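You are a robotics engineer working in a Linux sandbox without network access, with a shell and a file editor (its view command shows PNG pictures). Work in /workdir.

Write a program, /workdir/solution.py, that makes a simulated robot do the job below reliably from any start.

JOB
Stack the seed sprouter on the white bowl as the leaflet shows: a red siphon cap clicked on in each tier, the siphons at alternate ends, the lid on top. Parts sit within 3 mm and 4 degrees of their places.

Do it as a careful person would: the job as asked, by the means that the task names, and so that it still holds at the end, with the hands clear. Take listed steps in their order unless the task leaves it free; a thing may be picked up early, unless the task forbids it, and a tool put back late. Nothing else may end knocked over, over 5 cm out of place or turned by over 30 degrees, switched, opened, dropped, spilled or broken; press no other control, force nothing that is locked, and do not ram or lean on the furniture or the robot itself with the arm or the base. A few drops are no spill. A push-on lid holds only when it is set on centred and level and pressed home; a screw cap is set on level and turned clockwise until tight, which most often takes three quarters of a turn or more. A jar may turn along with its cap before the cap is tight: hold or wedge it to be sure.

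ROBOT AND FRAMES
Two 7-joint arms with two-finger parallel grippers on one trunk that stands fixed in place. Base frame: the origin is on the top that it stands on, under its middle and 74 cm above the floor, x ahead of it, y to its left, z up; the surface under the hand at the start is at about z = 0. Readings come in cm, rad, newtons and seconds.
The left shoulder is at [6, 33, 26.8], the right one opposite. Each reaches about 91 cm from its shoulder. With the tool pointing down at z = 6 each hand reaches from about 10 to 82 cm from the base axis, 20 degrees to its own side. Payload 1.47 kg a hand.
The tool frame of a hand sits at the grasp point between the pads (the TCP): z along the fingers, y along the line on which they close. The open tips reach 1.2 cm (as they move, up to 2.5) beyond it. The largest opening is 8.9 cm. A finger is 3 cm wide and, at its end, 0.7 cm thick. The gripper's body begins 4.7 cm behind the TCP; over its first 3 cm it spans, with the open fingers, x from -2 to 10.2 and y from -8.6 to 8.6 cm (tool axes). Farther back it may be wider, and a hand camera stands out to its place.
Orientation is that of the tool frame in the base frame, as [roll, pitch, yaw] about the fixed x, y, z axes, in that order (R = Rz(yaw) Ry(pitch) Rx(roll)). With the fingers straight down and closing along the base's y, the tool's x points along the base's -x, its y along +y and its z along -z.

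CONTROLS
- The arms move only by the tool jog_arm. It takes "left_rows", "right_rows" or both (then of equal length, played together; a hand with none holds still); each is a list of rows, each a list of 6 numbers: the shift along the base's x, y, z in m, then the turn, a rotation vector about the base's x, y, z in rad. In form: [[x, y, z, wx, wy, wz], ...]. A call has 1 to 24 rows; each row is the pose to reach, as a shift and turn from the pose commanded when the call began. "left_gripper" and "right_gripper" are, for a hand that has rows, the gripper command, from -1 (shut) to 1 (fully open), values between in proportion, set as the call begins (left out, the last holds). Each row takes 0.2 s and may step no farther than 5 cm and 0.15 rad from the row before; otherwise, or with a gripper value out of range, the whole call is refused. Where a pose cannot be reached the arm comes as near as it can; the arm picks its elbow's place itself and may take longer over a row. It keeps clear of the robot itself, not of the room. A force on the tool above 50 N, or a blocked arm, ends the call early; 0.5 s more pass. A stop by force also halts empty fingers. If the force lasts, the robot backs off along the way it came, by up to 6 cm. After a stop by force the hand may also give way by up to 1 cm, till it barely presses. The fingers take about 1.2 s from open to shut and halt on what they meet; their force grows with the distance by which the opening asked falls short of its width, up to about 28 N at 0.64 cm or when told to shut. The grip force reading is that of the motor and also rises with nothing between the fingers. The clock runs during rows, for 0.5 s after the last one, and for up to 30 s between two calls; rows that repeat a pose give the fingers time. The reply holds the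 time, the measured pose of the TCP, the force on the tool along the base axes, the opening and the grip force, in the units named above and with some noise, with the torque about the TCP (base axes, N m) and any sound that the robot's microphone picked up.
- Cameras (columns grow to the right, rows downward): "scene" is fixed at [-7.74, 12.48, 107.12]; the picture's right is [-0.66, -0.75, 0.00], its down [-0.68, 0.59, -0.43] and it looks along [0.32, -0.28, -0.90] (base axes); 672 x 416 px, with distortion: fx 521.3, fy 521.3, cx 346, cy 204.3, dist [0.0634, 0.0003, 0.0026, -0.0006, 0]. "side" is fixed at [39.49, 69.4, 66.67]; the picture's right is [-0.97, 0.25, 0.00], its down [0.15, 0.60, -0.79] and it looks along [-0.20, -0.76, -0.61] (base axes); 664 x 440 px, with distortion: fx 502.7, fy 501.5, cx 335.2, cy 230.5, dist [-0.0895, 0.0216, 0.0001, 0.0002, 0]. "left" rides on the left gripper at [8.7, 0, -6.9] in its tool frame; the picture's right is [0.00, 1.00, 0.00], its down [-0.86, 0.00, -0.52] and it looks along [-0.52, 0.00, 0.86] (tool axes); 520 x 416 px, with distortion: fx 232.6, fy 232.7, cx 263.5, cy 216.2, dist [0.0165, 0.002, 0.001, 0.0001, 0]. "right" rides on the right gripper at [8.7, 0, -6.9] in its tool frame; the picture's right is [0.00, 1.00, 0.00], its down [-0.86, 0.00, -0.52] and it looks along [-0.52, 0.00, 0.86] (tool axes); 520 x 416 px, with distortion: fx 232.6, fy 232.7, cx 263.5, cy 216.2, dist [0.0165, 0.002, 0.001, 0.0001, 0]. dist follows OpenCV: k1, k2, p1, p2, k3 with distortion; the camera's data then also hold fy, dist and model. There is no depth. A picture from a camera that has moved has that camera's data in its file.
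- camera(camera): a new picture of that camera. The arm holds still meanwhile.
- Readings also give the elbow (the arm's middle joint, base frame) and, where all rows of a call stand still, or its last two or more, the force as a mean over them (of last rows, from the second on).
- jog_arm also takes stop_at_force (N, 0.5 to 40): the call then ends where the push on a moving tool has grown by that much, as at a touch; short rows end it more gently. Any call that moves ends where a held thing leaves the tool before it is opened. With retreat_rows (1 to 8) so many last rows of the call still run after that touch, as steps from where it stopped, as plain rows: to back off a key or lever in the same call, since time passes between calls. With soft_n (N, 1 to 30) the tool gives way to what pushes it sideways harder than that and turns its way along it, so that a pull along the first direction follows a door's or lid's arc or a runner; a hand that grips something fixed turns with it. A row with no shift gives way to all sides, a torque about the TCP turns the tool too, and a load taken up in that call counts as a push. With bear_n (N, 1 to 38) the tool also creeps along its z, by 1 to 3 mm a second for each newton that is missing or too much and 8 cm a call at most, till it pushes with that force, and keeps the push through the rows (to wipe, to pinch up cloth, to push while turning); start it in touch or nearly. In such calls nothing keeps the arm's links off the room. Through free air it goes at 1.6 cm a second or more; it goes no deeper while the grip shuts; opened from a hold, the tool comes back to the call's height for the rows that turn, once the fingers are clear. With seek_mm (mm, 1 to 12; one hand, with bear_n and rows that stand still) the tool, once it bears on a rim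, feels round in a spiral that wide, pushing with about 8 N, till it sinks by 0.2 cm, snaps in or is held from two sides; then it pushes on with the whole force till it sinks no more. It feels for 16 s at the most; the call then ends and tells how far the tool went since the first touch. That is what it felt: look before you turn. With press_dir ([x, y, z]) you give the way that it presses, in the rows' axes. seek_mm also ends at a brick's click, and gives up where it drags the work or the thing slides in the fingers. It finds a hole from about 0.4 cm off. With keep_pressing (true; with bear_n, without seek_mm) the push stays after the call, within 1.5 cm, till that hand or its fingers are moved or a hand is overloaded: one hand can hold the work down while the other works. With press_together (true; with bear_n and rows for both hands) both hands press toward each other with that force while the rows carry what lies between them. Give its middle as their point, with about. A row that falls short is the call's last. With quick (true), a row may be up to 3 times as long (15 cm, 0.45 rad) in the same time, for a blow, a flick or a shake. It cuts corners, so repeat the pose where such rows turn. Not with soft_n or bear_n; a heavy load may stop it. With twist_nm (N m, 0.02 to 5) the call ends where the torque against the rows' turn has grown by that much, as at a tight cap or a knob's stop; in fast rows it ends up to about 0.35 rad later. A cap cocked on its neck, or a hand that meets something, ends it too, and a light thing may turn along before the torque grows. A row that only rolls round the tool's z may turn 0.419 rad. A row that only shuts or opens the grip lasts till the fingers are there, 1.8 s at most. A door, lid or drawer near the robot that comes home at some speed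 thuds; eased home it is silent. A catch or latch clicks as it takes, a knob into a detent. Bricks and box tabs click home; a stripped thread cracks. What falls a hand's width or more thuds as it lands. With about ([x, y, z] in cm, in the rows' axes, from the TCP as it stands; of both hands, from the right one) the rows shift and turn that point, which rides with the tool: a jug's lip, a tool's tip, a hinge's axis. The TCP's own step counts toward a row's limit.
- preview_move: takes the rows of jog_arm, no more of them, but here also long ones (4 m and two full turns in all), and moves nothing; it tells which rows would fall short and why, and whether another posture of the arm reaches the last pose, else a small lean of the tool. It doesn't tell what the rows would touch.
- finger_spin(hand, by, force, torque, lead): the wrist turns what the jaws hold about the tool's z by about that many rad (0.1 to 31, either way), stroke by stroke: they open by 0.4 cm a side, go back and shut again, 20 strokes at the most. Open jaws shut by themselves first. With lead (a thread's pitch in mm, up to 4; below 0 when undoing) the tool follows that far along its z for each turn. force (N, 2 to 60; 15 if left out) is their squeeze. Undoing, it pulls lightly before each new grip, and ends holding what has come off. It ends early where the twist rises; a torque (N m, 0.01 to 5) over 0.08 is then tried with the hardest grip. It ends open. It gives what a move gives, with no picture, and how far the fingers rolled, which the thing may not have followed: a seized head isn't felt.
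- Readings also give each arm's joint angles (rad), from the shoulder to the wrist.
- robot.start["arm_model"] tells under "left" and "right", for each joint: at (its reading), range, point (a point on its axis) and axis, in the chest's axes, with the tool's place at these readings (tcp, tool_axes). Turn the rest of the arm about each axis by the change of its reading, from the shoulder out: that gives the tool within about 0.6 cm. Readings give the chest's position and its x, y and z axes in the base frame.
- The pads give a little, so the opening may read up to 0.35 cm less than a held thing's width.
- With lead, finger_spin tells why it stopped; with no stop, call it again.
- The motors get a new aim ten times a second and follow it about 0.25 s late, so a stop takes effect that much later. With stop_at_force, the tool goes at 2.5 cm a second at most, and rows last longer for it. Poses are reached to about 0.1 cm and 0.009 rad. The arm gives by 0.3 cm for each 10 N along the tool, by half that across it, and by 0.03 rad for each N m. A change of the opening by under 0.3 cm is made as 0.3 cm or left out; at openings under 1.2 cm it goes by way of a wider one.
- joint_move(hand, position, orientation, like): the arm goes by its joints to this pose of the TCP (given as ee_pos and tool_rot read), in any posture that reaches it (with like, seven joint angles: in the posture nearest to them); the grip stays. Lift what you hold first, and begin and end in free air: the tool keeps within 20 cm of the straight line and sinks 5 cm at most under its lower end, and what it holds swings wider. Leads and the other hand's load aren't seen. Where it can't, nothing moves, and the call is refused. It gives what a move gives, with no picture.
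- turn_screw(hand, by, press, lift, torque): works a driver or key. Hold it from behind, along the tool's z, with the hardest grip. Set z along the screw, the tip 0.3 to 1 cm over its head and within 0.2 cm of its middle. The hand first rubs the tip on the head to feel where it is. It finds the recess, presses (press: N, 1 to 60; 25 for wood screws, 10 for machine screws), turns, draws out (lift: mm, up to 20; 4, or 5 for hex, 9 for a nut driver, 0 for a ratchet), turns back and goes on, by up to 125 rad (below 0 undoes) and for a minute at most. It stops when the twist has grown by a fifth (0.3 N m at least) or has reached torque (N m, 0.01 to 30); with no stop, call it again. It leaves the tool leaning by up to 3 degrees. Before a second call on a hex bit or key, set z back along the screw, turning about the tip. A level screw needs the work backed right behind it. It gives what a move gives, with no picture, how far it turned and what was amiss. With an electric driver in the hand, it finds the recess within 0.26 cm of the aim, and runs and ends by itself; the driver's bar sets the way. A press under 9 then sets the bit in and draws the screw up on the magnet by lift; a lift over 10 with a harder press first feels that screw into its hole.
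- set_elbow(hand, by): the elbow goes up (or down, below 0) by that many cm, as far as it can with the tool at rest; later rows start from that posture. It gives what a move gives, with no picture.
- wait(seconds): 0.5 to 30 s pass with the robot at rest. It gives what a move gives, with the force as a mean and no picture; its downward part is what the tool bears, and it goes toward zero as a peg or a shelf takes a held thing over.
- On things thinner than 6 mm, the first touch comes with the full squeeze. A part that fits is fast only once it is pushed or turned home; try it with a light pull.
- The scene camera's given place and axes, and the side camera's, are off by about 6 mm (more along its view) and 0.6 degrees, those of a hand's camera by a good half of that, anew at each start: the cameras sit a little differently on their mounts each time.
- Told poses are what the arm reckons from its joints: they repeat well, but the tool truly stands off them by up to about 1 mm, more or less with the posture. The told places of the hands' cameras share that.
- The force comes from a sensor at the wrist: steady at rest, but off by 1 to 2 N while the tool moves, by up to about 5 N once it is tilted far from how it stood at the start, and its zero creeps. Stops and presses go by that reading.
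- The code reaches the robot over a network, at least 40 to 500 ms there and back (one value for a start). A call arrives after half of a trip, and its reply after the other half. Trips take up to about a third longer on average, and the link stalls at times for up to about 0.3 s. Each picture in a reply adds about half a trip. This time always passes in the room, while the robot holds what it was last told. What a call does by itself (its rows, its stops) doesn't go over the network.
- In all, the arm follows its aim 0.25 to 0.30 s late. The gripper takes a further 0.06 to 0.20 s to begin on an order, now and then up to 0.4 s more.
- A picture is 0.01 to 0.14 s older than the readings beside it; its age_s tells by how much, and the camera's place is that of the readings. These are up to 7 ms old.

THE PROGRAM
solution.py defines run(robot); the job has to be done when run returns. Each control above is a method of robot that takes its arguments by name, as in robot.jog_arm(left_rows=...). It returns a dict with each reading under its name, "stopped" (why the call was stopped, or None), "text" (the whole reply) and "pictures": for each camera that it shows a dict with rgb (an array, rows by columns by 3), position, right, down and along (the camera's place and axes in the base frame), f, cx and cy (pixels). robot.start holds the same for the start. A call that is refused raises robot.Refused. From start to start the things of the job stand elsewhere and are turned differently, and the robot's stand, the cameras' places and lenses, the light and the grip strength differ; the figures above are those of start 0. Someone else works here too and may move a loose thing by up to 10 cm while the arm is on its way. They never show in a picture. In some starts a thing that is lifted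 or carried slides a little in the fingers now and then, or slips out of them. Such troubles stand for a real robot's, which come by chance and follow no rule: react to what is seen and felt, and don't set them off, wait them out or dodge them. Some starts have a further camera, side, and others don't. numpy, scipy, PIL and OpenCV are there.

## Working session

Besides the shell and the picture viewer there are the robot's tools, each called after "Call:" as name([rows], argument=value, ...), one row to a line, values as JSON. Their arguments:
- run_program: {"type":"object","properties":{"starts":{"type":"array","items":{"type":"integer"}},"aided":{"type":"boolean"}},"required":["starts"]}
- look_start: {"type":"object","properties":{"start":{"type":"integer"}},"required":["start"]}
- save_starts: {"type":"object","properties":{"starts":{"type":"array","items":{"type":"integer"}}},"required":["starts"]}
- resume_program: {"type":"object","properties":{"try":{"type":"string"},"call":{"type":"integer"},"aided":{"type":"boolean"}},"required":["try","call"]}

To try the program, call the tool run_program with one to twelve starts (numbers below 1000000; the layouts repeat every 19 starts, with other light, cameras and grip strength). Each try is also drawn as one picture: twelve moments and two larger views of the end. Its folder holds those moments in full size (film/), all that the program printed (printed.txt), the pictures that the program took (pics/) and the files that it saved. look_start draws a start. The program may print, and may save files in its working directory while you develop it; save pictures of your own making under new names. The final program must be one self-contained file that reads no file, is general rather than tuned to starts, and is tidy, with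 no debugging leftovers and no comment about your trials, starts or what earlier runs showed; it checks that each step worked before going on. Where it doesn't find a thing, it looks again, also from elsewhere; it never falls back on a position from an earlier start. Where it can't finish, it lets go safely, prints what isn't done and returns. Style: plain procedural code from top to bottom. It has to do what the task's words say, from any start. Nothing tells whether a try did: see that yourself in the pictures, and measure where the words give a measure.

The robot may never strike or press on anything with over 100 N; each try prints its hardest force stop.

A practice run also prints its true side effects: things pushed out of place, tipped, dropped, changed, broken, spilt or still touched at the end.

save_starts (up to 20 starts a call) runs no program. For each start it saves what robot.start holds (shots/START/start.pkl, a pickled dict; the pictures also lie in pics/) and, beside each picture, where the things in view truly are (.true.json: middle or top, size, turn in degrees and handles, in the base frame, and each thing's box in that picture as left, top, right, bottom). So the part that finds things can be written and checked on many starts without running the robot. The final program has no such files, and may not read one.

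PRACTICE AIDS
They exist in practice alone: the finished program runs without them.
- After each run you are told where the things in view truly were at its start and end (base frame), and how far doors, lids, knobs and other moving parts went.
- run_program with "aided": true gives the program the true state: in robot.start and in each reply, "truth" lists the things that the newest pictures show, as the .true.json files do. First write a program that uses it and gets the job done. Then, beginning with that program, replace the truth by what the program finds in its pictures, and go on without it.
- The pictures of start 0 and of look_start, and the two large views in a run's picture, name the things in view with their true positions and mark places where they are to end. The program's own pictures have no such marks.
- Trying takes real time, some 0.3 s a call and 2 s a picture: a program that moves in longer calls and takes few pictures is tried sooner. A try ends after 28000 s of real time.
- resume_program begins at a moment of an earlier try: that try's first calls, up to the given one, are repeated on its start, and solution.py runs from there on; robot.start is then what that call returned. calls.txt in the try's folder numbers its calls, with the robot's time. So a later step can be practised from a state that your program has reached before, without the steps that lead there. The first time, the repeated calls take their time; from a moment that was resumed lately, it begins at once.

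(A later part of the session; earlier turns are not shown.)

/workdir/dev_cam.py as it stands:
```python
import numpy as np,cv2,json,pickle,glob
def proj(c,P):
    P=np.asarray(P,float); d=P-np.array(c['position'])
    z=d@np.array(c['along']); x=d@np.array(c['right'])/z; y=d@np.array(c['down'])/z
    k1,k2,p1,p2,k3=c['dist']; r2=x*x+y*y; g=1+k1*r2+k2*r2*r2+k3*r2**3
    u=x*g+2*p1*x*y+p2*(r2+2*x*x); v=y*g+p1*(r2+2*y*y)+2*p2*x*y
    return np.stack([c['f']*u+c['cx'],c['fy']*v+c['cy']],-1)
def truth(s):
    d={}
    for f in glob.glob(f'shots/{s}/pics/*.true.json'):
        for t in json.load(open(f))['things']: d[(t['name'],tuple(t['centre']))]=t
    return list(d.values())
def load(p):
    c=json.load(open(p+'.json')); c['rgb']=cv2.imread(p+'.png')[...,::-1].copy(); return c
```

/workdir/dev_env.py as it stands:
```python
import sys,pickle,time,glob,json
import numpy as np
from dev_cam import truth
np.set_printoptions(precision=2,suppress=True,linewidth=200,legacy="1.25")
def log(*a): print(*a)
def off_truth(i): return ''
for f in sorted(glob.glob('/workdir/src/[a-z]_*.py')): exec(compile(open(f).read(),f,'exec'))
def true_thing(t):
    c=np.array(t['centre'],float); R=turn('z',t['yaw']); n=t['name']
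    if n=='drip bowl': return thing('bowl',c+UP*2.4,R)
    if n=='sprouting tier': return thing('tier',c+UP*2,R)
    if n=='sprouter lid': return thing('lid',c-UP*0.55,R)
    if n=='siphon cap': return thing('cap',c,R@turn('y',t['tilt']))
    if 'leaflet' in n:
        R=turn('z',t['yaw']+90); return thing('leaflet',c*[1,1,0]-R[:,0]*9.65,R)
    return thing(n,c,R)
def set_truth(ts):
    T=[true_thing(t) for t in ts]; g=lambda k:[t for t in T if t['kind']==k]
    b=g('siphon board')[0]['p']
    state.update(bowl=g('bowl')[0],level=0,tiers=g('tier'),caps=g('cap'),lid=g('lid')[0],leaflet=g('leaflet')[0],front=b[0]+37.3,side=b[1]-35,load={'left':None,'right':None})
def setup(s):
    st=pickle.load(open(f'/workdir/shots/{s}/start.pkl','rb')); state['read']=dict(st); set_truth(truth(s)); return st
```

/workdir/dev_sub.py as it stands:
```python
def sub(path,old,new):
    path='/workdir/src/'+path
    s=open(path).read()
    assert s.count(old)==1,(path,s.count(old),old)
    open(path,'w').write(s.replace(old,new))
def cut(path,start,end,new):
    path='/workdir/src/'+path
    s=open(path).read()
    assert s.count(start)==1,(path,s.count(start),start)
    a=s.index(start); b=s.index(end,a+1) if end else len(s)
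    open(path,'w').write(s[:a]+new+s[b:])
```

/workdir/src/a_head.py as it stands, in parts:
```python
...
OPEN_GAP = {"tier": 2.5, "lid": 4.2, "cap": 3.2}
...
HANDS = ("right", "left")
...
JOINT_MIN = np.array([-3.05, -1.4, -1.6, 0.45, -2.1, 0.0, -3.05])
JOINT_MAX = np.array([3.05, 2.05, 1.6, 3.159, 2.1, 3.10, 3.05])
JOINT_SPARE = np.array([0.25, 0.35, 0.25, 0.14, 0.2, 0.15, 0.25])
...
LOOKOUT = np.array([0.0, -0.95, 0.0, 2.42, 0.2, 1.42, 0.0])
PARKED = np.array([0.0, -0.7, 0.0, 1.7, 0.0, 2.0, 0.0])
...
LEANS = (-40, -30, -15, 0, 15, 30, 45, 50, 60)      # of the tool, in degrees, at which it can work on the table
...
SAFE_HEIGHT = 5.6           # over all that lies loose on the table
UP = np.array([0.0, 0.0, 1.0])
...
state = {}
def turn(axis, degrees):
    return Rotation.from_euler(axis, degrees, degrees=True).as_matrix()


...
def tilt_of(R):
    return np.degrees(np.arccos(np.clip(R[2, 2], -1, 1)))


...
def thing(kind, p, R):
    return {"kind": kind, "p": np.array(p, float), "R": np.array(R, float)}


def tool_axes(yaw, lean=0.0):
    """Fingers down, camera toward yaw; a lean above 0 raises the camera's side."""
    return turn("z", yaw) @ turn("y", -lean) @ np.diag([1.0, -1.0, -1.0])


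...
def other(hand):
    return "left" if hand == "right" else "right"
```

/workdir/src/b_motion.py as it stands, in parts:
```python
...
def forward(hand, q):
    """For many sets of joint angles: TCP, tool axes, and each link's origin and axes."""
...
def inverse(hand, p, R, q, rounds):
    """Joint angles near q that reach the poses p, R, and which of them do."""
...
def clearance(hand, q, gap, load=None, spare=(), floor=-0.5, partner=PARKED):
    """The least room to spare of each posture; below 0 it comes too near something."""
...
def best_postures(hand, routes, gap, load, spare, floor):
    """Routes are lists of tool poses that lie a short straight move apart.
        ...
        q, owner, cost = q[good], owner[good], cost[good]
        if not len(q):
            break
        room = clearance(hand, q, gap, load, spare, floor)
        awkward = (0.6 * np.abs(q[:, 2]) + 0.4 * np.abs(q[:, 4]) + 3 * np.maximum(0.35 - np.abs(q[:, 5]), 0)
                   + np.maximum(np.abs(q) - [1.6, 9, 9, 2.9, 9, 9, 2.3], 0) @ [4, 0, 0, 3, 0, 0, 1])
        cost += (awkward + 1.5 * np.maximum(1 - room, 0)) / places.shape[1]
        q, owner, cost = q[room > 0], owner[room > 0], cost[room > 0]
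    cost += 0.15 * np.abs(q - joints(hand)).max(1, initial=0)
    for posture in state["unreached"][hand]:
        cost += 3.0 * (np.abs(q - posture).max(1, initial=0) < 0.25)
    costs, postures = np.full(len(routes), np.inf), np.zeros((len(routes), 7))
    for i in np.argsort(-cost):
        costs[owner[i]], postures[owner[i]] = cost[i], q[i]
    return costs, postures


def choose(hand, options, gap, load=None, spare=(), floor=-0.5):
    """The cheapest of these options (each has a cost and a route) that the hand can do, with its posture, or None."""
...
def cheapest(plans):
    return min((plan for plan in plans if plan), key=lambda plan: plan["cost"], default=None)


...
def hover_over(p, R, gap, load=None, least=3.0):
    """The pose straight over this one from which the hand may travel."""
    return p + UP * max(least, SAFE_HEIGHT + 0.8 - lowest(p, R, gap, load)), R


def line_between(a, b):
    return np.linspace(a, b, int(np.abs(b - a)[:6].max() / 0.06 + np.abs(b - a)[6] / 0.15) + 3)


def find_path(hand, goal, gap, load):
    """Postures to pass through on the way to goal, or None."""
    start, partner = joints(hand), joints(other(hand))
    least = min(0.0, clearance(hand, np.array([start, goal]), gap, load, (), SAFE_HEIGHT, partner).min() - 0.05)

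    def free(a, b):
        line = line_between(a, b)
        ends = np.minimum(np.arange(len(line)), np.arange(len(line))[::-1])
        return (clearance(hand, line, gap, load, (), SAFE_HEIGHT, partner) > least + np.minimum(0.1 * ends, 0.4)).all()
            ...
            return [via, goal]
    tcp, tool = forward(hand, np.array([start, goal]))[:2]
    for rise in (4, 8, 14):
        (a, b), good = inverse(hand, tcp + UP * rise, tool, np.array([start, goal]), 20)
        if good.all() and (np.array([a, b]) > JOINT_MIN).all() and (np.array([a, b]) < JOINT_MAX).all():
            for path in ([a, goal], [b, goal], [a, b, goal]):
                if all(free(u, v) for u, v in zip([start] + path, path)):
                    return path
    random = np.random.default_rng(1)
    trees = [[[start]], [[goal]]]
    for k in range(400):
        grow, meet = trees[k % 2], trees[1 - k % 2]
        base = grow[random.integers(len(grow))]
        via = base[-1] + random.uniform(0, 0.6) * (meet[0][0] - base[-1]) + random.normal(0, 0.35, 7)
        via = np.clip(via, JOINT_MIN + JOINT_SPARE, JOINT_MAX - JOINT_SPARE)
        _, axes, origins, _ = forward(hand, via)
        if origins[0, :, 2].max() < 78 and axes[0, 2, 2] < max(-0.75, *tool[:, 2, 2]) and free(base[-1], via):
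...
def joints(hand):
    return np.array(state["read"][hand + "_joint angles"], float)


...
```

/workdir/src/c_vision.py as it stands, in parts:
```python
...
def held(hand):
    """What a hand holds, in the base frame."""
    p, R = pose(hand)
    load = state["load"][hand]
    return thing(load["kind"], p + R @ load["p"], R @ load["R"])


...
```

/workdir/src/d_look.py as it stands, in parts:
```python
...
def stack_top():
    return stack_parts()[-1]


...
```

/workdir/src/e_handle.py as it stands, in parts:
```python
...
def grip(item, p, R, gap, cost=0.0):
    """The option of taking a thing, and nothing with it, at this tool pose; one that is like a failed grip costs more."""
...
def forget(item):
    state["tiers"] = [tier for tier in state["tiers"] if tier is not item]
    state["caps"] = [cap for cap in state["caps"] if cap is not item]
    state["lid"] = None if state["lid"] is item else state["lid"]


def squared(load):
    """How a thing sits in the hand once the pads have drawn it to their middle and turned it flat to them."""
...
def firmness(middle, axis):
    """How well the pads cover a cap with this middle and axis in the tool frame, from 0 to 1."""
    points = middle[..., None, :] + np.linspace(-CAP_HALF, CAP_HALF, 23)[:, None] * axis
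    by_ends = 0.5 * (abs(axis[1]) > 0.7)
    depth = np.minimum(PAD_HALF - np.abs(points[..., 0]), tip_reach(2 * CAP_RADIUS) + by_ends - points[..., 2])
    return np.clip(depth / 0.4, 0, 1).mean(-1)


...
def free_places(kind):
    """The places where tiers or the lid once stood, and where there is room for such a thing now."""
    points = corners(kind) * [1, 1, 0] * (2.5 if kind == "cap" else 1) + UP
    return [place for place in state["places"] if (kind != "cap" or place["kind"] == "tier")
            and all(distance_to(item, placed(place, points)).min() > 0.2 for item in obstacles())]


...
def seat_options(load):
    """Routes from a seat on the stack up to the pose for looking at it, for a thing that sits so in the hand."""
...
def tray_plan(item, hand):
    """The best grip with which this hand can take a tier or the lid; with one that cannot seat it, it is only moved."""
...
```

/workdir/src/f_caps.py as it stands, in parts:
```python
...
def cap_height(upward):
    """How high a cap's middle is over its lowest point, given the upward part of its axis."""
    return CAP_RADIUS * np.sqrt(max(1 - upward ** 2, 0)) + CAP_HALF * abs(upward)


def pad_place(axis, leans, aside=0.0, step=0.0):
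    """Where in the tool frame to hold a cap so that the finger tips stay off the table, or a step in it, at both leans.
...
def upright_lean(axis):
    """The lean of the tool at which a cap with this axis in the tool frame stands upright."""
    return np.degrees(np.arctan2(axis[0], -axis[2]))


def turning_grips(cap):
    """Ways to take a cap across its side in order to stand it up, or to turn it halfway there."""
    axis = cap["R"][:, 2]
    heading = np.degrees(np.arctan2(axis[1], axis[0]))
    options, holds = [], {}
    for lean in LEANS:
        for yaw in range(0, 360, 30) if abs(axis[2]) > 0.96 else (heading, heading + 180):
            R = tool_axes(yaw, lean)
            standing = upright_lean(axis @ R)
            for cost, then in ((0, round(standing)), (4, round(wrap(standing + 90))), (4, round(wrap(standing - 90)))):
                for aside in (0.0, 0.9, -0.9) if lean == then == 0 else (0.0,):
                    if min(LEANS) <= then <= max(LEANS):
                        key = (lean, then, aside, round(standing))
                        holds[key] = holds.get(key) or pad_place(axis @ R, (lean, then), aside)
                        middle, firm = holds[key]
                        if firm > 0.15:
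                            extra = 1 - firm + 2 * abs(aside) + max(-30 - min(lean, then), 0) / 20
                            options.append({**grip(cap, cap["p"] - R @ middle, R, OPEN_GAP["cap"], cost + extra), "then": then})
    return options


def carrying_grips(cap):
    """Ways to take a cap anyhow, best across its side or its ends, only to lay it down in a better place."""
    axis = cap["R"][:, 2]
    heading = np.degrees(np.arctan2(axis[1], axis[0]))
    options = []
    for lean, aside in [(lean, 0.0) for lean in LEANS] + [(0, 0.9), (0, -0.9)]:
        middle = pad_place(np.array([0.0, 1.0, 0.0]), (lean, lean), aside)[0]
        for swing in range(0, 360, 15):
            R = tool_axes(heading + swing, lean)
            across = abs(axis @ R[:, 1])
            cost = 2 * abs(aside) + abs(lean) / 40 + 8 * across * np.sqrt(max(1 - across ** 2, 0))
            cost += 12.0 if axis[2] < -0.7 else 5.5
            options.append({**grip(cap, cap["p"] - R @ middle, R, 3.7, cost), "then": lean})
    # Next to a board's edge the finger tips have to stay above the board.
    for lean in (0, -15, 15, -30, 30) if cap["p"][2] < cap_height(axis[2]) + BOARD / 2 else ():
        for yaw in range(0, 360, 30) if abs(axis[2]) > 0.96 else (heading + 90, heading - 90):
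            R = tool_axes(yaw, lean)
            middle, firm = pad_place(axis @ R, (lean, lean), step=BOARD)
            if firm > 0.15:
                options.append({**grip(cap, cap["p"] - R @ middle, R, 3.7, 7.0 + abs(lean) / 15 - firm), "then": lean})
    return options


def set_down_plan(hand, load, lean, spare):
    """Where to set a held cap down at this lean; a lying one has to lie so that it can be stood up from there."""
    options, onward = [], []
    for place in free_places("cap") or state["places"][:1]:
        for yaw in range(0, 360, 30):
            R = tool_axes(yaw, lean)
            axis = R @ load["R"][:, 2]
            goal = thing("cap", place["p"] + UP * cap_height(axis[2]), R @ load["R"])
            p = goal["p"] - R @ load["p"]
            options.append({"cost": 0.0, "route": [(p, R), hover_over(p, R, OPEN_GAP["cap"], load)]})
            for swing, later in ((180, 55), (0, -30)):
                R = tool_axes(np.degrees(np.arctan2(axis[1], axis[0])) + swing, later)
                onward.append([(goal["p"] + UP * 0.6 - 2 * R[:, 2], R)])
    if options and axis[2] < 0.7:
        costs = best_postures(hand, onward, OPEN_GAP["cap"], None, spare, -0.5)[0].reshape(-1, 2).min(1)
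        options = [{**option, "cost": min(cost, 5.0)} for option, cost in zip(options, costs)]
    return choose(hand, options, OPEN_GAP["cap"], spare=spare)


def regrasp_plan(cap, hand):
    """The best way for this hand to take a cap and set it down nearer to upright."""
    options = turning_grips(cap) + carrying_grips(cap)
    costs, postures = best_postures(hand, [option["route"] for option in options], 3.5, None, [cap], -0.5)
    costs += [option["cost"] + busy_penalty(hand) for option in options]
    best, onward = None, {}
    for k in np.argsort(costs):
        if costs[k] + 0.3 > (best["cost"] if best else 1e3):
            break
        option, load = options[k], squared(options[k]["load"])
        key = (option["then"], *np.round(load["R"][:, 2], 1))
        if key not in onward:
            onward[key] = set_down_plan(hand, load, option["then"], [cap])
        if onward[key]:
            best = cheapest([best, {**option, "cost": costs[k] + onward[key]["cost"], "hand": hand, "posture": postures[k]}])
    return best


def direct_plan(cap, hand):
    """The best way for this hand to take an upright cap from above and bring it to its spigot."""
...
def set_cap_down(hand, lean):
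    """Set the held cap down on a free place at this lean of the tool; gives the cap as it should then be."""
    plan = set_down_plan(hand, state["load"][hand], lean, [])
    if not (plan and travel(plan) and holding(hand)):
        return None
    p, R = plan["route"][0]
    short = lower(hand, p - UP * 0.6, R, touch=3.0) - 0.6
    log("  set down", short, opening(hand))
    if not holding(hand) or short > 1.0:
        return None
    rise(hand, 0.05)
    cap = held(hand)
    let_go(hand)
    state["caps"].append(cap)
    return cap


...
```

```bash
cd /workdir && cp -r src /tmp/src_025 && python - <<'E'
from dev_sub import sub,cut
cut('b_motion.py','def find_path(hand, goal, gap, load):','    random = np.random.default_rng(1)','''def simple_paths(hand, start, goal):
    """Paths to try first: straight, round a corner (some joints move first, or last), or with the hand higher."""
    paths = [[goal]]
    for first in ([1], [1, 3, 5], [0, 2, 4, 6], [0, 2, 3, 4, 5, 6]):
        via = np.where(np.isin(np.arange(7), first), goal, start)
        if forward(hand, via)[1][0, 2, 2] < -0.75:
            paths.append([via, goal])
    tcp, tool = forward(hand, np.array([start, goal]))[:2]
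    for rise in (4, 8, 14):
        (a, b), good = inverse(hand, tcp + UP * rise, tool, np.array([start, goal]), 20)
        if good.all() and (np.array([a, b]) > JOINT_MIN).all() and (np.array([a, b]) < JOINT_MAX).all():
            paths += [[a, goal], [b, goal], [a, b, goal]]
    return paths


def arched_paths(hand, start, goal):
    """Paths on which the tool goes in a flat arch, over or round what is in its way."""
    tcp = forward(hand, np.array([start, goal]))[0]
    bulges = np.array([(x, 0, z) for x in (0, -7, -14, 7) for z in (1.5, 4, 7, 11, 16)])
    paths = []
    for count in (1, 2, 3, 5):
        share = np.arange(1, count + 1)[:, None] / (count + 1)
        line = np.tile(start + share * (goal - start), (len(bulges), 1))
        places = tcp[0] + share * (tcp[1] - tcp[0]) + bulges[:, None] * np.minimum(1.5 * np.sin(np.pi * share), 1)
        vias, good = inverse(hand, places.reshape(-1, 3), forward(hand, line)[1], line, 20)
        good &= ((vias > JOINT_MIN + JOINT_SPARE) & (vias < JOINT_MAX - JOINT_SPARE)).all(1)
        paths += [[*path, goal] for path in vias.reshape(-1, count, 7)[good.reshape(-1, count).all(1)]]
    return paths


def loftiness(hand, postures):
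    """How high and how long a path carries a thing."""
    return sum((forward(hand, np.linspace(a, b, 7))[0][:, 2] ** 2).mean() * (1 + np.abs(b - a).max())
               for a, b in zip(postures, postures[1:]))


def find_path(hand, goal, gap, load):
    """Postures to pass through on the way to goal, or None.  A load is carried by a short, low way."""
    start, partner = joints(hand), joints(other(hand))
    least = min(0.0, clearance(hand, np.array([start, goal]), gap, load, (), SAFE_HEIGHT, partner).min() - 0.05)

    def free(a, b):
        line = line_between(a, b)
        ends = np.minimum(np.arange(len(line)), np.arange(len(line))[::-1])
        return (clearance(hand, line, gap, load, (), SAFE_HEIGHT, partner) > least + np.minimum(0.1 * ends, 0.4)).all()

    paths = simple_paths(hand, start, goal)
    if load is not None:
        paths = sorted(paths + arched_paths(hand, start, goal), key=lambda path: loftiness(hand, [start] + path))
    for path in paths:
        if all(free(a, b) for a, b in zip([start] + path, path)):
            return path
    # Else grow random branches from both ends till they meet.
    tool = forward(hand, np.array([start, goal]))[1]
''')
sub('b_motion.py','''    cost += 0.15 * np.abs(q - joints(hand)).max(1, initial=0)
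''','''    cost += (0.15 if state["load"][hand] is None else 0.5) * np.abs(q - joints(hand)).max(1, initial=0)
''')
cut('f_caps.py','    for lean, aside in [(lean, 0.0) for lean in LEANS]','    # Next to a board','''    for lean in LEANS:
        middle = pad_place(np.array([0.0, 1.0, 0.0]), (lean, lean))[0]
        for swing in range(0, 360, 15):
            R = tool_axes(heading + swing, lean)
            across = abs(axis @ R[:, 1])
            cost = abs(lean) / 40 + 8 * across * np.sqrt(max(1 - across ** 2, 0)) + (12.0 if axis[2] < -0.7 else 5.5)
            # A cap that lies against something is taken by the edge of the pads.
            for aside in (0, 0.9, -0.9, 1.3, -1.3) if lean == 0 else -np.sign(lean) * np.arange(0, 2.5, 0.3):
                p = cap["p"] - R @ middle + aside * turn("z", heading + swing)[:, 0]
                firm = firmness((cap["p"] - p) @ R, axis @ R)
                if firm > 0.15 or aside == 0:
                    options.append({**grip(cap, p, R, 3.7, cost + (aside != 0) * (1 + abs(aside) + 3 * (1 - firm))), "then": lean})
''')
cut('f_caps.py','def set_down_plan(','def regrasp_plan(','''def set_down_plan(hand, load, lean, cap):
    """Where to set a cap down at this lean, near to where it is; a lying one has to lie so that it can be stood up."""
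    options, onward = [], []
    for place in free_places("cap") or state["places"][:1]:
        for yaw in range(0, 360, 30):
            R = tool_axes(yaw, lean)
            axis = R @ load["R"][:, 2]
            goal = thing("cap", place["p"] + UP * cap_height(axis[2]), R @ load["R"])
            p = goal["p"] - R @ load["p"]
            options.append({"cost": np.linalg.norm((goal["p"] - cap["p"])[:2]) / 20,
                            "route": [(p, R), hover_over(p, R, OPEN_GAP["cap"], load)]})
            for swing, later in ((180, 55), (0, -30)):
                R = tool_axes(np.degrees(np.arctan2(axis[1], axis[0])) + swing, later)
                onward.append([(goal["p"] + UP * 0.6 - 2 * R[:, 2], R)])
    if options and axis[2] < 0.7:
        costs = [best_postures(arm, onward, OPEN_GAP["cap"], None, [cap], -0.5)[0] + 0.6 * (arm != hand) for arm in HANDS]
        for option, cost in zip(options, np.reshape(costs, (2, -1, 2)).min((0, 2))):
            option["cost"] += min(cost, 5.0)
    return choose(hand, options, OPEN_GAP["cap"], spare=[cap])


''')
sub('f_caps.py','set_down_plan(hand, load, option["then"], [cap])','set_down_plan(hand, load, option["then"], cap)')
sub('f_caps.py','set_down_plan(hand, state["load"][hand], lean, [])','set_down_plan(hand, state["load"][hand], lean, held(hand))')
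E
cat > dev_plan.py <<'E'
from dev_env import *
import dev_env
def log(*a): pass
dev_env.log=log
def setq(hand,q):
    state['read'][hand+'_joint angles']=list(q); state['read'][other(hand)+'_joint angles']=list(PARKED)
STAT=[]
def go(plan,load=None,gap=3):
    h=plan['hand']
    state['read'][other(h)+'_joint angles']=list(PARKED)
    q0=joints(h); path=find_path(h,plan['posture'],gap,load)
    setq(h,plan['posture'])
    if path is None: return 'NOPATH'
    if load is None: return len(path)
    line=np.vstack([np.linspace(a,b,15) for a,b in zip([q0]+path,path)]); tcp,tool=forward(h,line)[:2]; tip=tcp+2.4*tool[:,:,2]
    L=np.linalg.norm(np.diff(tip,axis=0),axis=1).sum(); STAT.append((load['kind']+('R' if 'way' not in plan else ''),tip[:,2].max(),L,len(path)))
    return '%d z%.0f L%.0f'%(len(path),tip[:,2].max(),L)
def carry(pl,make,gap):
    h=pl['hand']; state['load'][h]=pl['load']; p2=make(); b=go(p2,pl['load'],gap); state['load'][h]=None
    return p2,b
def sim(s):
    setup(s); state.update(failed=[],places=[],clicked=0,astray=None,unreached={'left':[],'right':[]})
    [c.update(sure=True) for c in state['caps']]; setq('right',LOOKOUT); out=[]; t0=time.time()
    for level in range(3):
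        caps=np.mean([c['p'] for c in state['caps']],0)
        t=min(state['tiers'],key=lambda t:np.linalg.norm(t['p']-caps))
        pl=cheapest(tray_plan(t,h) for h in HANDS)
        if not pl: out.append('T:FAIL'); 
        else:
            a=go(pl); forget(t)
            p2,b=carry(pl,lambda:choose(pl['hand'],seat_options(pl['load']),0.3),0.3)
            out.append('T%s%.1f(%s,%s)'%(pl['hand'][0],pl['cost'],a,b))
        forget(t); state['places'].append({**t,'p':t['p']-UP*4}); state['level']+=1
        cap=min(state['caps'],key=lambda c:np.linalg.norm(c['p']-stack_top()['p']))
        txt='C%d:'%round(tilt_of(cap['R']))
        for k in range(4):
            pl=cheapest(direct_plan(cap,h) for h in HANDS) or cheapest(regrasp_plan(cap,h) for h in HANDS)
            if not pl: txt+='FAIL'; break
            a=go(pl); forget(cap)
            if 'then' not in pl:
                p2,b=carry(pl,lambda:choose(pl['hand'],seat_options(pl['load']),1.7),1.7)
                txt+='D%s%.1f(%s,%s)'%(pl['hand'][0],pl['cost'],a,b); break
            pl['load']=squared(pl['load']); p2,b=carry(pl,lambda:set_down_plan(pl['hand'],pl['load'],pl['then'],cap),1.7)
            lean=np.degrees(np.arctan2(pl['route'][0][1][2,0],-pl['route'][0][1][2,2]))
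            txt+='%s%s[%.0f>%d%s]%.1f(%s,%s) '%('S' if upright_lean(squared(pl['load'])['R'][:,2]).round()==pl['then'] and pl['gap']<3.5 else 'L',pl['hand'][0],lean,pl['then'],'e' if pl['gap']>3.5 else 's' if abs(pl['load']['R'][1,2])>0.2 else '',pl['cost'],a,b)
            p,R=p2['route'][0]; cap=thing('cap',p+R@pl['load']['p'],R@pl['load']['R']); cap['sure']=True; state['caps'].append(cap)
        forget(cap); out.append(txt)
    pl=cheapest(tray_plan(state['lid'],h) for h in HANDS)
    if pl:
        a=go(pl); forget(state['lid']); p2,b=carry(pl,lambda:choose(pl['hand'],seat_options(pl['load']),2.3),2.3)
    out.append('Lid%s%.1f(%s,%s)'%(pl['hand'][0],pl['cost'],a,b) if pl else 'Lid:FAIL')
    print(s,' | '.join(out),'%.0fs'%(time.time()-t0),flush=True)
if __name__=='__main__':
    for s in map(int,sys.argv[1:]): sim(s)
    for k in('tier','capR','cap','lid'):
        a=np.array([s[1:] for s in STAT if s[0]==k]); print(k,len(a),*[np.percentile(a[:,i],[50,75,90,100]) for i in range(3)])
E
(python dev_plan.py 0 1 2 3 4 5 6 7 8 9 > /tmp/p1.txt 2>&1 &  python dev_plan.py 10 11 12 13 14 15 16 17 18 > /tmp/p2.txt 2>&1; wait); cat /tmp/p1.txt /tmp/p2.txt | cut -c1-420
```

```text
0 Tl1.1(2,1 z11 L18) | C0:Sl[-30>-30]2.4(1,1 z8 L16) Dl0.3(1,1 z14 L22) | Tl0.5(1,2 z14 L27) | C90:Sl[-40>50]3.6(1,3 z12 L22) Dl0.5(3,1 z17 L22) | Tl0.3(1,1 z17 L38) | C90:Lr[-30>-30e]9.5(1,1 z8 L16) Sr[60>-30]2.5(2,2 z9 L31) Dl1.2(2,1 z21 L25) | Lidr1.0(2,2 z27 L50) 6s
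1 Tr0.7(1,1 z11 L16) | C90:Lr[0>0]5.4(1,1 z7 L12) Sl[50>-40]3.7(2,2 z14 L24) Dl0.4(2,1 z14 L18) | Tl0.6(1,2 z14 L32) | C0:Dl0.3(1,1 z17 L26) | Tl0.8(1,2 z17 L37) | C90:Sl[50>-40]3.1(1,2 z11 L21) Dl0.4(2,1 z21 L25) | Lidr1.1(1,1 z27 L41) 5s
2 Tr0.2(1,1 z11 L22) | C90:Sr[-40>50]3.0(2,2 z9 L14) Dr0.6(2,1 z14 L17) | Tr0.3(1,2 z14 L30) | C90:Lr[-15>-15]6.3(1,1 z8 L15) Sl[50>-40]3.8(2,1 z8 L1) Dl0.4(2,1 z17 L23) | Tl0.2(1,1 z17 L30) | C180:Ll[0>0e]8.9(1,1 z7 L22) Ll[-30>60]8.8(2,4 z9 L53) Sl[-30>60]2.2(3,2 z11 L31) Dl1.0(2,2 z21 L24) | Lidr1.0(1,2 z27 L47) 10s
3 Tr0.9(1,1 z11 L18) | C90:Ll[0>0]6.1(1,1 z7 L11) Ll[0>0]4.7(1,1 z7 L0) Ll[0>0]4.7(1,1 z7 L0) Ll[0>0]4.7(1,1 z7 L0)  | Tl0.3(1,1 z14 L28) | C0:Dl0.3(1,1 z17 L26) | Tl0.1(1,1 z17 L34) | C90:Sl[-30>60]5.3(2,4 z9 L71) Dl0.5(2,1 z21 L43) | Lidr1.0(1,1 z27 L35) 7s
4 Tr0.3(1,1 z11 L21) | C90:Sl[-30>60]3.0(1,2 z9 L16) Dl0.7(2,1 z14 L23) | Tl0.1(1,2 z14 L27) | C90:Sl[-30>60]2.5(1,2 z11 L18) Dl0.7(2,2 z17 L33) | Tl0.3(1,2 z17 L43) | C180:Ll[-30>60]7.5(1,2 z11 L23) Sl[-30>60]1.7(3,2 z14 L23) Dl1.2(2,1 z21 L22) | Lidl0.5(1,1 z28 L43) 6s
5 Tr0.4(1,1 z11 L27) | C0:Dr0.3(1,1 z14 L24) | Tr0.2(1,1 z14 L16) | C90:Sl[-30>60]3.7(1,4 z9 L14) Dl0.7(2,1 z17 L19) | Tl0.8(1,2 z17 L39) | C90:Sl[-30>60]3.4(2,2 z14 L32) Dl0.7(2,1 z21 L21) | Lidr0.9(1,1 z27 L42) 3s
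6 Tr0.4(1,1 z11 L28) | C90:Sr[-30>60]2.7(2,2 z8 L16) Dr0.6(2,1 z14 L19) | Tr0.3(1,1 z14 L22) | C90:Sr[-30>60]2.7(2,3 z9 L19) Dr0.6(2,1 z17 L20) | Tr0.2(1,1 z17 L33) | C90:Sr[-30>60]3.5(1,2 z11 L30) Dr0.6(2,2 z21 L24) | Lidr0.4(1,1 z27 L48) 5s
7 Tr0.5(1,1 z11 L17) | C90:Lr[0>0]5.7(2,1 z7 L12) Sr[60>-30]2.6(2,2 z11 L9) Dr0.4(1,1 z14 L17) | Tr0.3(1,2 z14 L28) | C0:Dl1.3(1,1 z17 L26) | Tl0.8(1,1 z17 L31) | C90:Sr[-30>60]4.3(1,2 z9 L25) Dr0.5(2,2 z21 L23) | Lidr0.4(1,1 z27 L46) 5s
8 Tr0.4(2,1 z11 L14) | C90:Lr[0>0]5.9(1,1 z7 L12) Sr[-30>60]2.8(1,2 z9 L17) Dr0.5(3,1 z14 L18) | Tr0.4(1,1 z14 L22) | C0:Dl1.1(2,1 z17 L30) | Tl1.2(1,1 z17 L41) | C90:Sl[60>-30]4.9(2,2 z14 L33) Dl0.4(2,1 z21 L25) | Lidl0.5(1,1 z27 L47) 4s
9 Tr0.4(1,1 z11 L28) | C90:Sr[-40>50]3.2(2,2 z12 L19) Dr0.4(2,1 z14 L23) | Tr0.6(1,1 z14 L24) | C90:Sr[-30>60]2.8(2,3 z9 L34) Dr0.6(2,1 z17 L20) | Tr0.7(1,1 z19 L37) | C90:Ll[-15>-15]7.6(2,1 z7 L25) Sl[50>-40]3.1(3,4 z9 L19) Dl0.5(2,1 z21 L26) | Lidr0.9(1,1 z27 L41) 6s
tier 30 [13.92 17.32 17.32 19.09] [27.84 33.1  38.42 42.86] [1.   1.75 2.   2.  ]
capR 37 [ 8.97 11.3  12.52 14.21] [18.51 25.05 32.15 70.83] [2.  2.  3.4 4. ]
cap 29 [17.32 20.72 20.72 20.72] [23.24 25.45 27.23 42.98] [1. 1. 2. 2.]
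lid 10 [26.72 26.72 26.94 27.66] [44.74 47.16 47.9  50.33] [1. 1. 2. 2.]
10 Tr0.3(1,1 z11 L11) | C0:Dl1.3(2,1 z14 L22) | Tr1.1(2,1 z14 L15) | C90:Lr[-30>-30]6.6(2,1 z8 L14) Lr[0>0]4.9(1,1 z7 L0) Lr[0>0]4.8(1,1 z7 L0) Lr[0>0]4.8(1,1 z7 L0)  | Tr0.3(1,1 z18 L31) | C90:Lr[-40>-40e]10.9(2,1 z8 L23) Sl[-30>60]5.0(2,3 z16 L53) Dl1.0(2,2 z21 L22) | Lidl0.5(2,1 z28 L47) 9s
11 Tr0.5(2,1 z11 L16) | C90:Lr[0>0]4.7(1,1 z7 L10) Sr[-30>60]2.2(1,2 z9 L29) Dr0.6(2,1 z14 L17) | Tr0.3(1,1 z14 L27) | C0:Dl1.2(2,1 z17 L25) | Tl0.2(1,2 z17 L42) | C90:Lr[-30>-30]9.0(1,2 z9 L25) Sl[-40>50]3.8(2,2 z9 L14) Dl0.6(2,1 z21 L21) | Lidl0.6(1,1 z28 L46) 6s
12 Tr0.3(1,1 z11 L26) | C0:Dl1.1(1,1 z14 L23) | Tl0.3(1,2 z14 L28) | C0:Dl0.3(1,1 z17 L30) | Tl0.2(1,1 z17 L30) | C121:Ll[-15>-15e]8.0(1,1 z7 L20) Ll[-30>1]5.0(2,2 z9 L3) Sl[-30>60]3.9(2,4 z14 L53) Dl0.7(2,2 z21 L24) | Lidl0.6(1,1 z27 L44) 6s
13 Tr0.9(1,1 z11 L21) | C0:Dr0.7(1,1 z14 L22) | Tr0.7(1,1 z14 L21) | C90:Lr[0>0]5.7(1,1 z8 L14) Sl[-30>60]3.0(2,2 z9 L14) Dl0.5(2,1 z17 L21) | Tl0.2(1,1 z17 L37) | C90:Sl[-30>60]4.0(2,2 z14 L34) Dl0.5(2,1 z21 L23) | Lidl0.5(1,1 z28 L49) 6s
14 Tr0.4(1,1 z11 L29) | C90:Sr[-30>60]2.9(2,2 z12 L18) Dr0.8(2,1 z14 L21) | Tr0.4(1,1 z15 L26) | C0:Dl1.5(2,1 z17 L26) | Tl0.4(1,1 z17 L33) | C90:Sr[-30>60]3.9(1,2 z16 L31) Dr0.8(2,1 z21 L25) | Lidr0.5(1,1 z27 L41) 3s
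15 Tr0.6(1,1 z11 L16) | C90:Sr[60>-30]2.7(2,2 z9 L14) Dr0.3(1,1 z14 L18) | Tr0.2(1,2 z14 L33) | C90:Lr[-15>-15]5.7(2,1 z8 L12) Sl[50>-40]4.1(2,4 z9 L7) Dl0.5(2,1 z17 L24) | Tl1.3(1,2 z17 L42) | C90:Ll[15>15]6.8(2,1 z7 L19) Sr[60>-30]3.1(2,2 z9 L33) Dr0.4(2,2 z21 L23) | Lidr0.4(1,1 z27 L40) 7s
16 Tr0.9(1,1 z11 L17) | C90:Lr[-15>-15]6.3(1,1 z8 L14) Sr[-40>50]3.0(2,3 z9 L33) Dr0.6(2,1 z14 L18) | Tr0.3(1,1 z14 L28) | C0:Dl1.3(1,1 z17 L30) | Tl0.3(1,2 z17 L38) | C90:Sr[-30>60]4.2(1,2 z8 L16) Dr0.6(2,2 z21 L23) | Lidr0.5(1,1 z27 L46) 5s
17 Tr0.8(1,1 z11 L17) | C90:Lr[0>0]5.2(1,1 z7 L13) Sr[-30>60]2.5(1,2 z9 L6) Dr0.7(2,2 z14 L25) | Tr0.3(1,2 z14 L34) | C0:Dl1.2(2,1 z17 L28) | Tl0.6(1,2 z17 L45) | C90:Ll[-30>-30]8.5(1,1 z8 L23) Sr[-30>60]3.6(1,2 z9 L34) Dr0.7(2,2 z21 L24) | Lidr0.5(1,1 z27 L36) 6s
18 Tr0.3(1,1 z11 L13) | C90:Sl[-30>60]5.1(1,6 z18 L31) Dl0.6(2,1 z14 L25) | Tr1.3(3,1 z15 L27) | C0:Dl2.1(2,1 z18 L34) | Tl0.9(1,1 z17 L35) | C90:Lr[-30>-30]8.0(1,2 z9 L22) Sl[-30>60]3.4(2,4 z9 L21) Dl0.7(2,1 z21 L28) | Lidl0.5(1,1 z27 L43) 5s
tier 27 [14.04 17.32 17.32 18.03] [27.82 33.86 39.33 45.44] [1.  1.5 2.  2. ]
capR 33 [ 8.6   9.1  14.32 18.12] [17.52 29.09 33.57 52.67] [2.  2.  3.8 6. ]
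cap 26 [17.32 20.72 20.72 20.72] [23.59 25.31 28.88 33.72] [1. 1. 2. 2.]
lid 9 [26.81 27.52 27.88 28.14] [44.42 46.46 47.81 49.19] [1. 1. 1. 1.]
```

```bash
cd /workdir && cat > /tmp/dbg.py <<'E'
import sys; sys.path.insert(0,'/workdir')
import dev_plan
from dev_plan import *
import dev_env
orig=dev_env.regrasp_plan
def rp(cap,hand):
    r=orig(cap,hand)
    if r and hand=='left':
      print('cap',cap['p'],cap['R'][:,2])
      for h in HANDS:
        opts=[o for o in turning_grips(cap) if o['cost']<4]
        c=best_postures(h,[o['route'] for o in opts],3.5,None,[cap],-0.5)[0]
        ax=cap['R'][:,2]; on=[]
        for swing, later in ((180, 55), (0, -30)):
                R = tool_axes(np.degrees(np.arctan2(ax[1], ax[0])) + swing, later)
                on.append([(cap["p"] + UP * 0.6 - 2 * R[:, 2], R)])
        print('  ',h,'approx',best_postures(h,on,3.2,None,[cap],-0.5)[0],[(o['then'],round(o['cost'],1),round(x,1),(lambda p:p and round(p['cost'],1))(set_down_plan(h,squared(o['load']),o['then'],cap))) for o,x in zip(opts,c)])
    return r
dev_plan.regrasp_plan=rp
sim(3); sim(10)
E
python /tmp/dbg.py | cut -c1-300
```

```text
cap [ 29.  -20.4   1.8] [0.47 0.88 0.  ]
   right approx [inf inf] [(50, 1.3, inf, 1.4), (60, 0.8, inf, 2.1), (-40, 1.2, inf, 1.4), (-30, 0.6, inf, 1.2)]
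   left approx [inf inf] [(50, 1.3, inf, None), (60, 0.8, inf, None), (-40, 1.2, inf, 1.5), (-30, 0.6, inf, 1.1)]
cap [ 39.9  -22.8    1.75] [-1. -0.  0.]
   right approx [inf inf] [(50, 1.3, inf, 1.1), (60, 0.8, inf, 1.7), (-40, 1.2, inf, 0.6), (-30, 0.6, inf, 0.3)]
   left approx [ inf 0.73] [(50, 1.3, 1.0, None), (60, 0.8, 0.7, None), (-40, 1.2, inf, 1.1), (-30, 0.6, inf, 0.7)]
cap [ 39.9  -22.8    1.75] [-1.  0.  0.]
   right approx [inf inf] [(50, 1.3, inf, 1.1), (60, 0.8, inf, 1.7), (-40, 1.2, inf, 0.6), (-30, 0.6, inf, 0.3)]
   left approx [ inf 0.73] [(50, 1.3, 1.0, None), (60, 0.8, 0.7, None), (-40, 1.2, inf, 1.1), (-30, 0.6, inf, 0.7)]
cap [ 39.9  -22.8    1.75] [-1.  0.  0.]
   right approx [inf inf] [(50, 1.3, inf, 1.1), (60, 0.8, inf, 1.7), (-40, 1.2, inf, 0.6), (-30, 0.6, inf, 0.3)]
   left approx [ inf 0.73] [(50, 1.3, 1.0, None), (60, 0.8, 0.7, None), (-40, 1.2, inf, 1.1), (-30, 0.6, inf, 0.7)]
cap [ 20.6 -35.3   0.9] [0.37 0.93 0.  ]
   right approx [inf inf] [(50, 1.3, 1.3, 2.3), (60, 0.8, inf, 2.9), (-40, 1.2, inf, 1.7), (-30, 0.6, inf, 1.5)]
   left approx [ inf 0.76] [(50, 1.3, 1.6, 3.5), (60, 0.8, 0.6, 3.8), (-40, 1.2, inf, 2.0), (-30, 0.6, inf, 1.8)]
3 Tr0.9(1,1 z11 L18) | C90:Ll[0>0]6.1(1,1 z7 L11) Ll[0>0]4.7(1,1 z7 L0) Ll[0>0]4.7(1,1 z7 L0) Ll[0>0]4.7(1,1 z7 L0)  | Tl0.3(1,1 z14 L28) | C0:Dl0.3(1,1 z17 L26) | Tl0.1(1,1 z17 L34) | C90:Sl[-30>60]5.3(2,4 z9 L71) Dl0.5(2,1 z21 L43) | Lidr1.0(1,1 z27 L35) 8s
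cap [ 18.1 -20.7   1.8] [-0.36 -0.93  0.  ]
   right approx [inf inf] [(50, 1.3, inf, 1.9), (60, 0.8, inf, 2.0), (-40, 1.2, inf, 1.2), (-30, 0.6, inf, 0.9)]
   left approx [inf inf] [(50, 1.3, inf, 2.4), (60, 0.8, inf, None), (-40, 1.2, inf, 1.2), (-30, 0.6, inf, 1.0)]
cap [ 29.9  -12.6    1.75] [-0.5  -0.87  0.  ]
   right approx [inf inf] [(50, 1.3, inf, 1.3), (60, 0.8, inf, 1.4), (-40, 1.2, inf, 0.4), (-30, 0.6, inf, 0.1)]
   left approx [ inf 0.42] [(50, 1.3, 1.5, 1.7), (60, 0.8, 0.4, None), (-40, 1.2, inf, 0.5), (-30, 0.6, inf, 0.2)]
cap [ 29.9  -12.6    1.75] [-0.5  -0.87  0.  ]
   right approx [inf inf] [(50, 1.3, inf, 1.3), (60, 0.8, inf, 1.4), (-40, 1.2, inf, 0.5), (-30, 0.6, inf, 0.2)]
   left approx [ inf 0.42] [(50, 1.3, 1.5, 1.7), (60, 0.8, 0.4, None), (-40, 1.2, inf, 0.5), (-30, 0.6, inf, 0.2)]
cap [ 29.9  -12.6    1.75] [-0.5  -0.87  0.  ]
   right approx [inf inf] [(50, 1.3, inf, 1.3), (60, 0.8, inf, 1.4), (-40, 1.2, inf, 0.5), (-30, 0.6, inf, 0.2)]
   left approx [ inf 0.42] [(50, 1.3, 1.5, 1.7), (60, 0.8, 0.4, None), (-40, 1.2, inf, 0.5), (-30, 0.6, inf, 0.2)]
cap [ 10.3 -23.3   0.9] [ 0.34 -0.94  0.  ]
   right approx [inf inf] [(50, 1.3, inf, 2.4), (60, 0.8, inf, 2.5), (-40, 1.2, inf, 1.8), (-30, 0.6, inf, 1.4)]
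   left approx [inf inf] [(50, 1.3, inf, 3.3), (60, 0.8, inf, 3.9), (-40, 1.2, inf, 1.6), (-30, 0.6, inf, 1.4)]
cap [ 29.9  -12.6    1.75] [-0.5  -0.87  0.  ]
   right approx [inf inf] [(50, 1.3, inf, 1.4), (60, 0.8, inf, 1.5), (-40, 1.2, inf, 0.5), (-30, 0.6, inf, 0.3)]
   left approx [ inf 0.42] [(50, 1.3, 1.5, 2.1), (60, 0.8, 0.4, 3.2), (-40, 1.2, inf, 0.5), (-30, 0.6, inf, 0.2)]
10 Tr0.3(1,1 z11 L11) | C0:Dl1.3(2,1 z14 L22) | Tr1.1(2,1 z14 L15) | C90:Lr[-30>-30]6.6(2,1 z8 L14) Lr[0>0]4.9(1,1 z7 L0) Lr[0>0]4.8(1,1 z7 L0) Lr[0>0]4.8(1,1 z7 L0)  | Tr0.3(1,1 z18 L31) | C90:Lr[-40>-40e]10.9(2,1 z8 L23) Sl[-30>60]5.0(2,3 z16 L53) Dl1.0(2,2 z21 L22) | Lidl0.5(2,1 z28 L47) 10s
```

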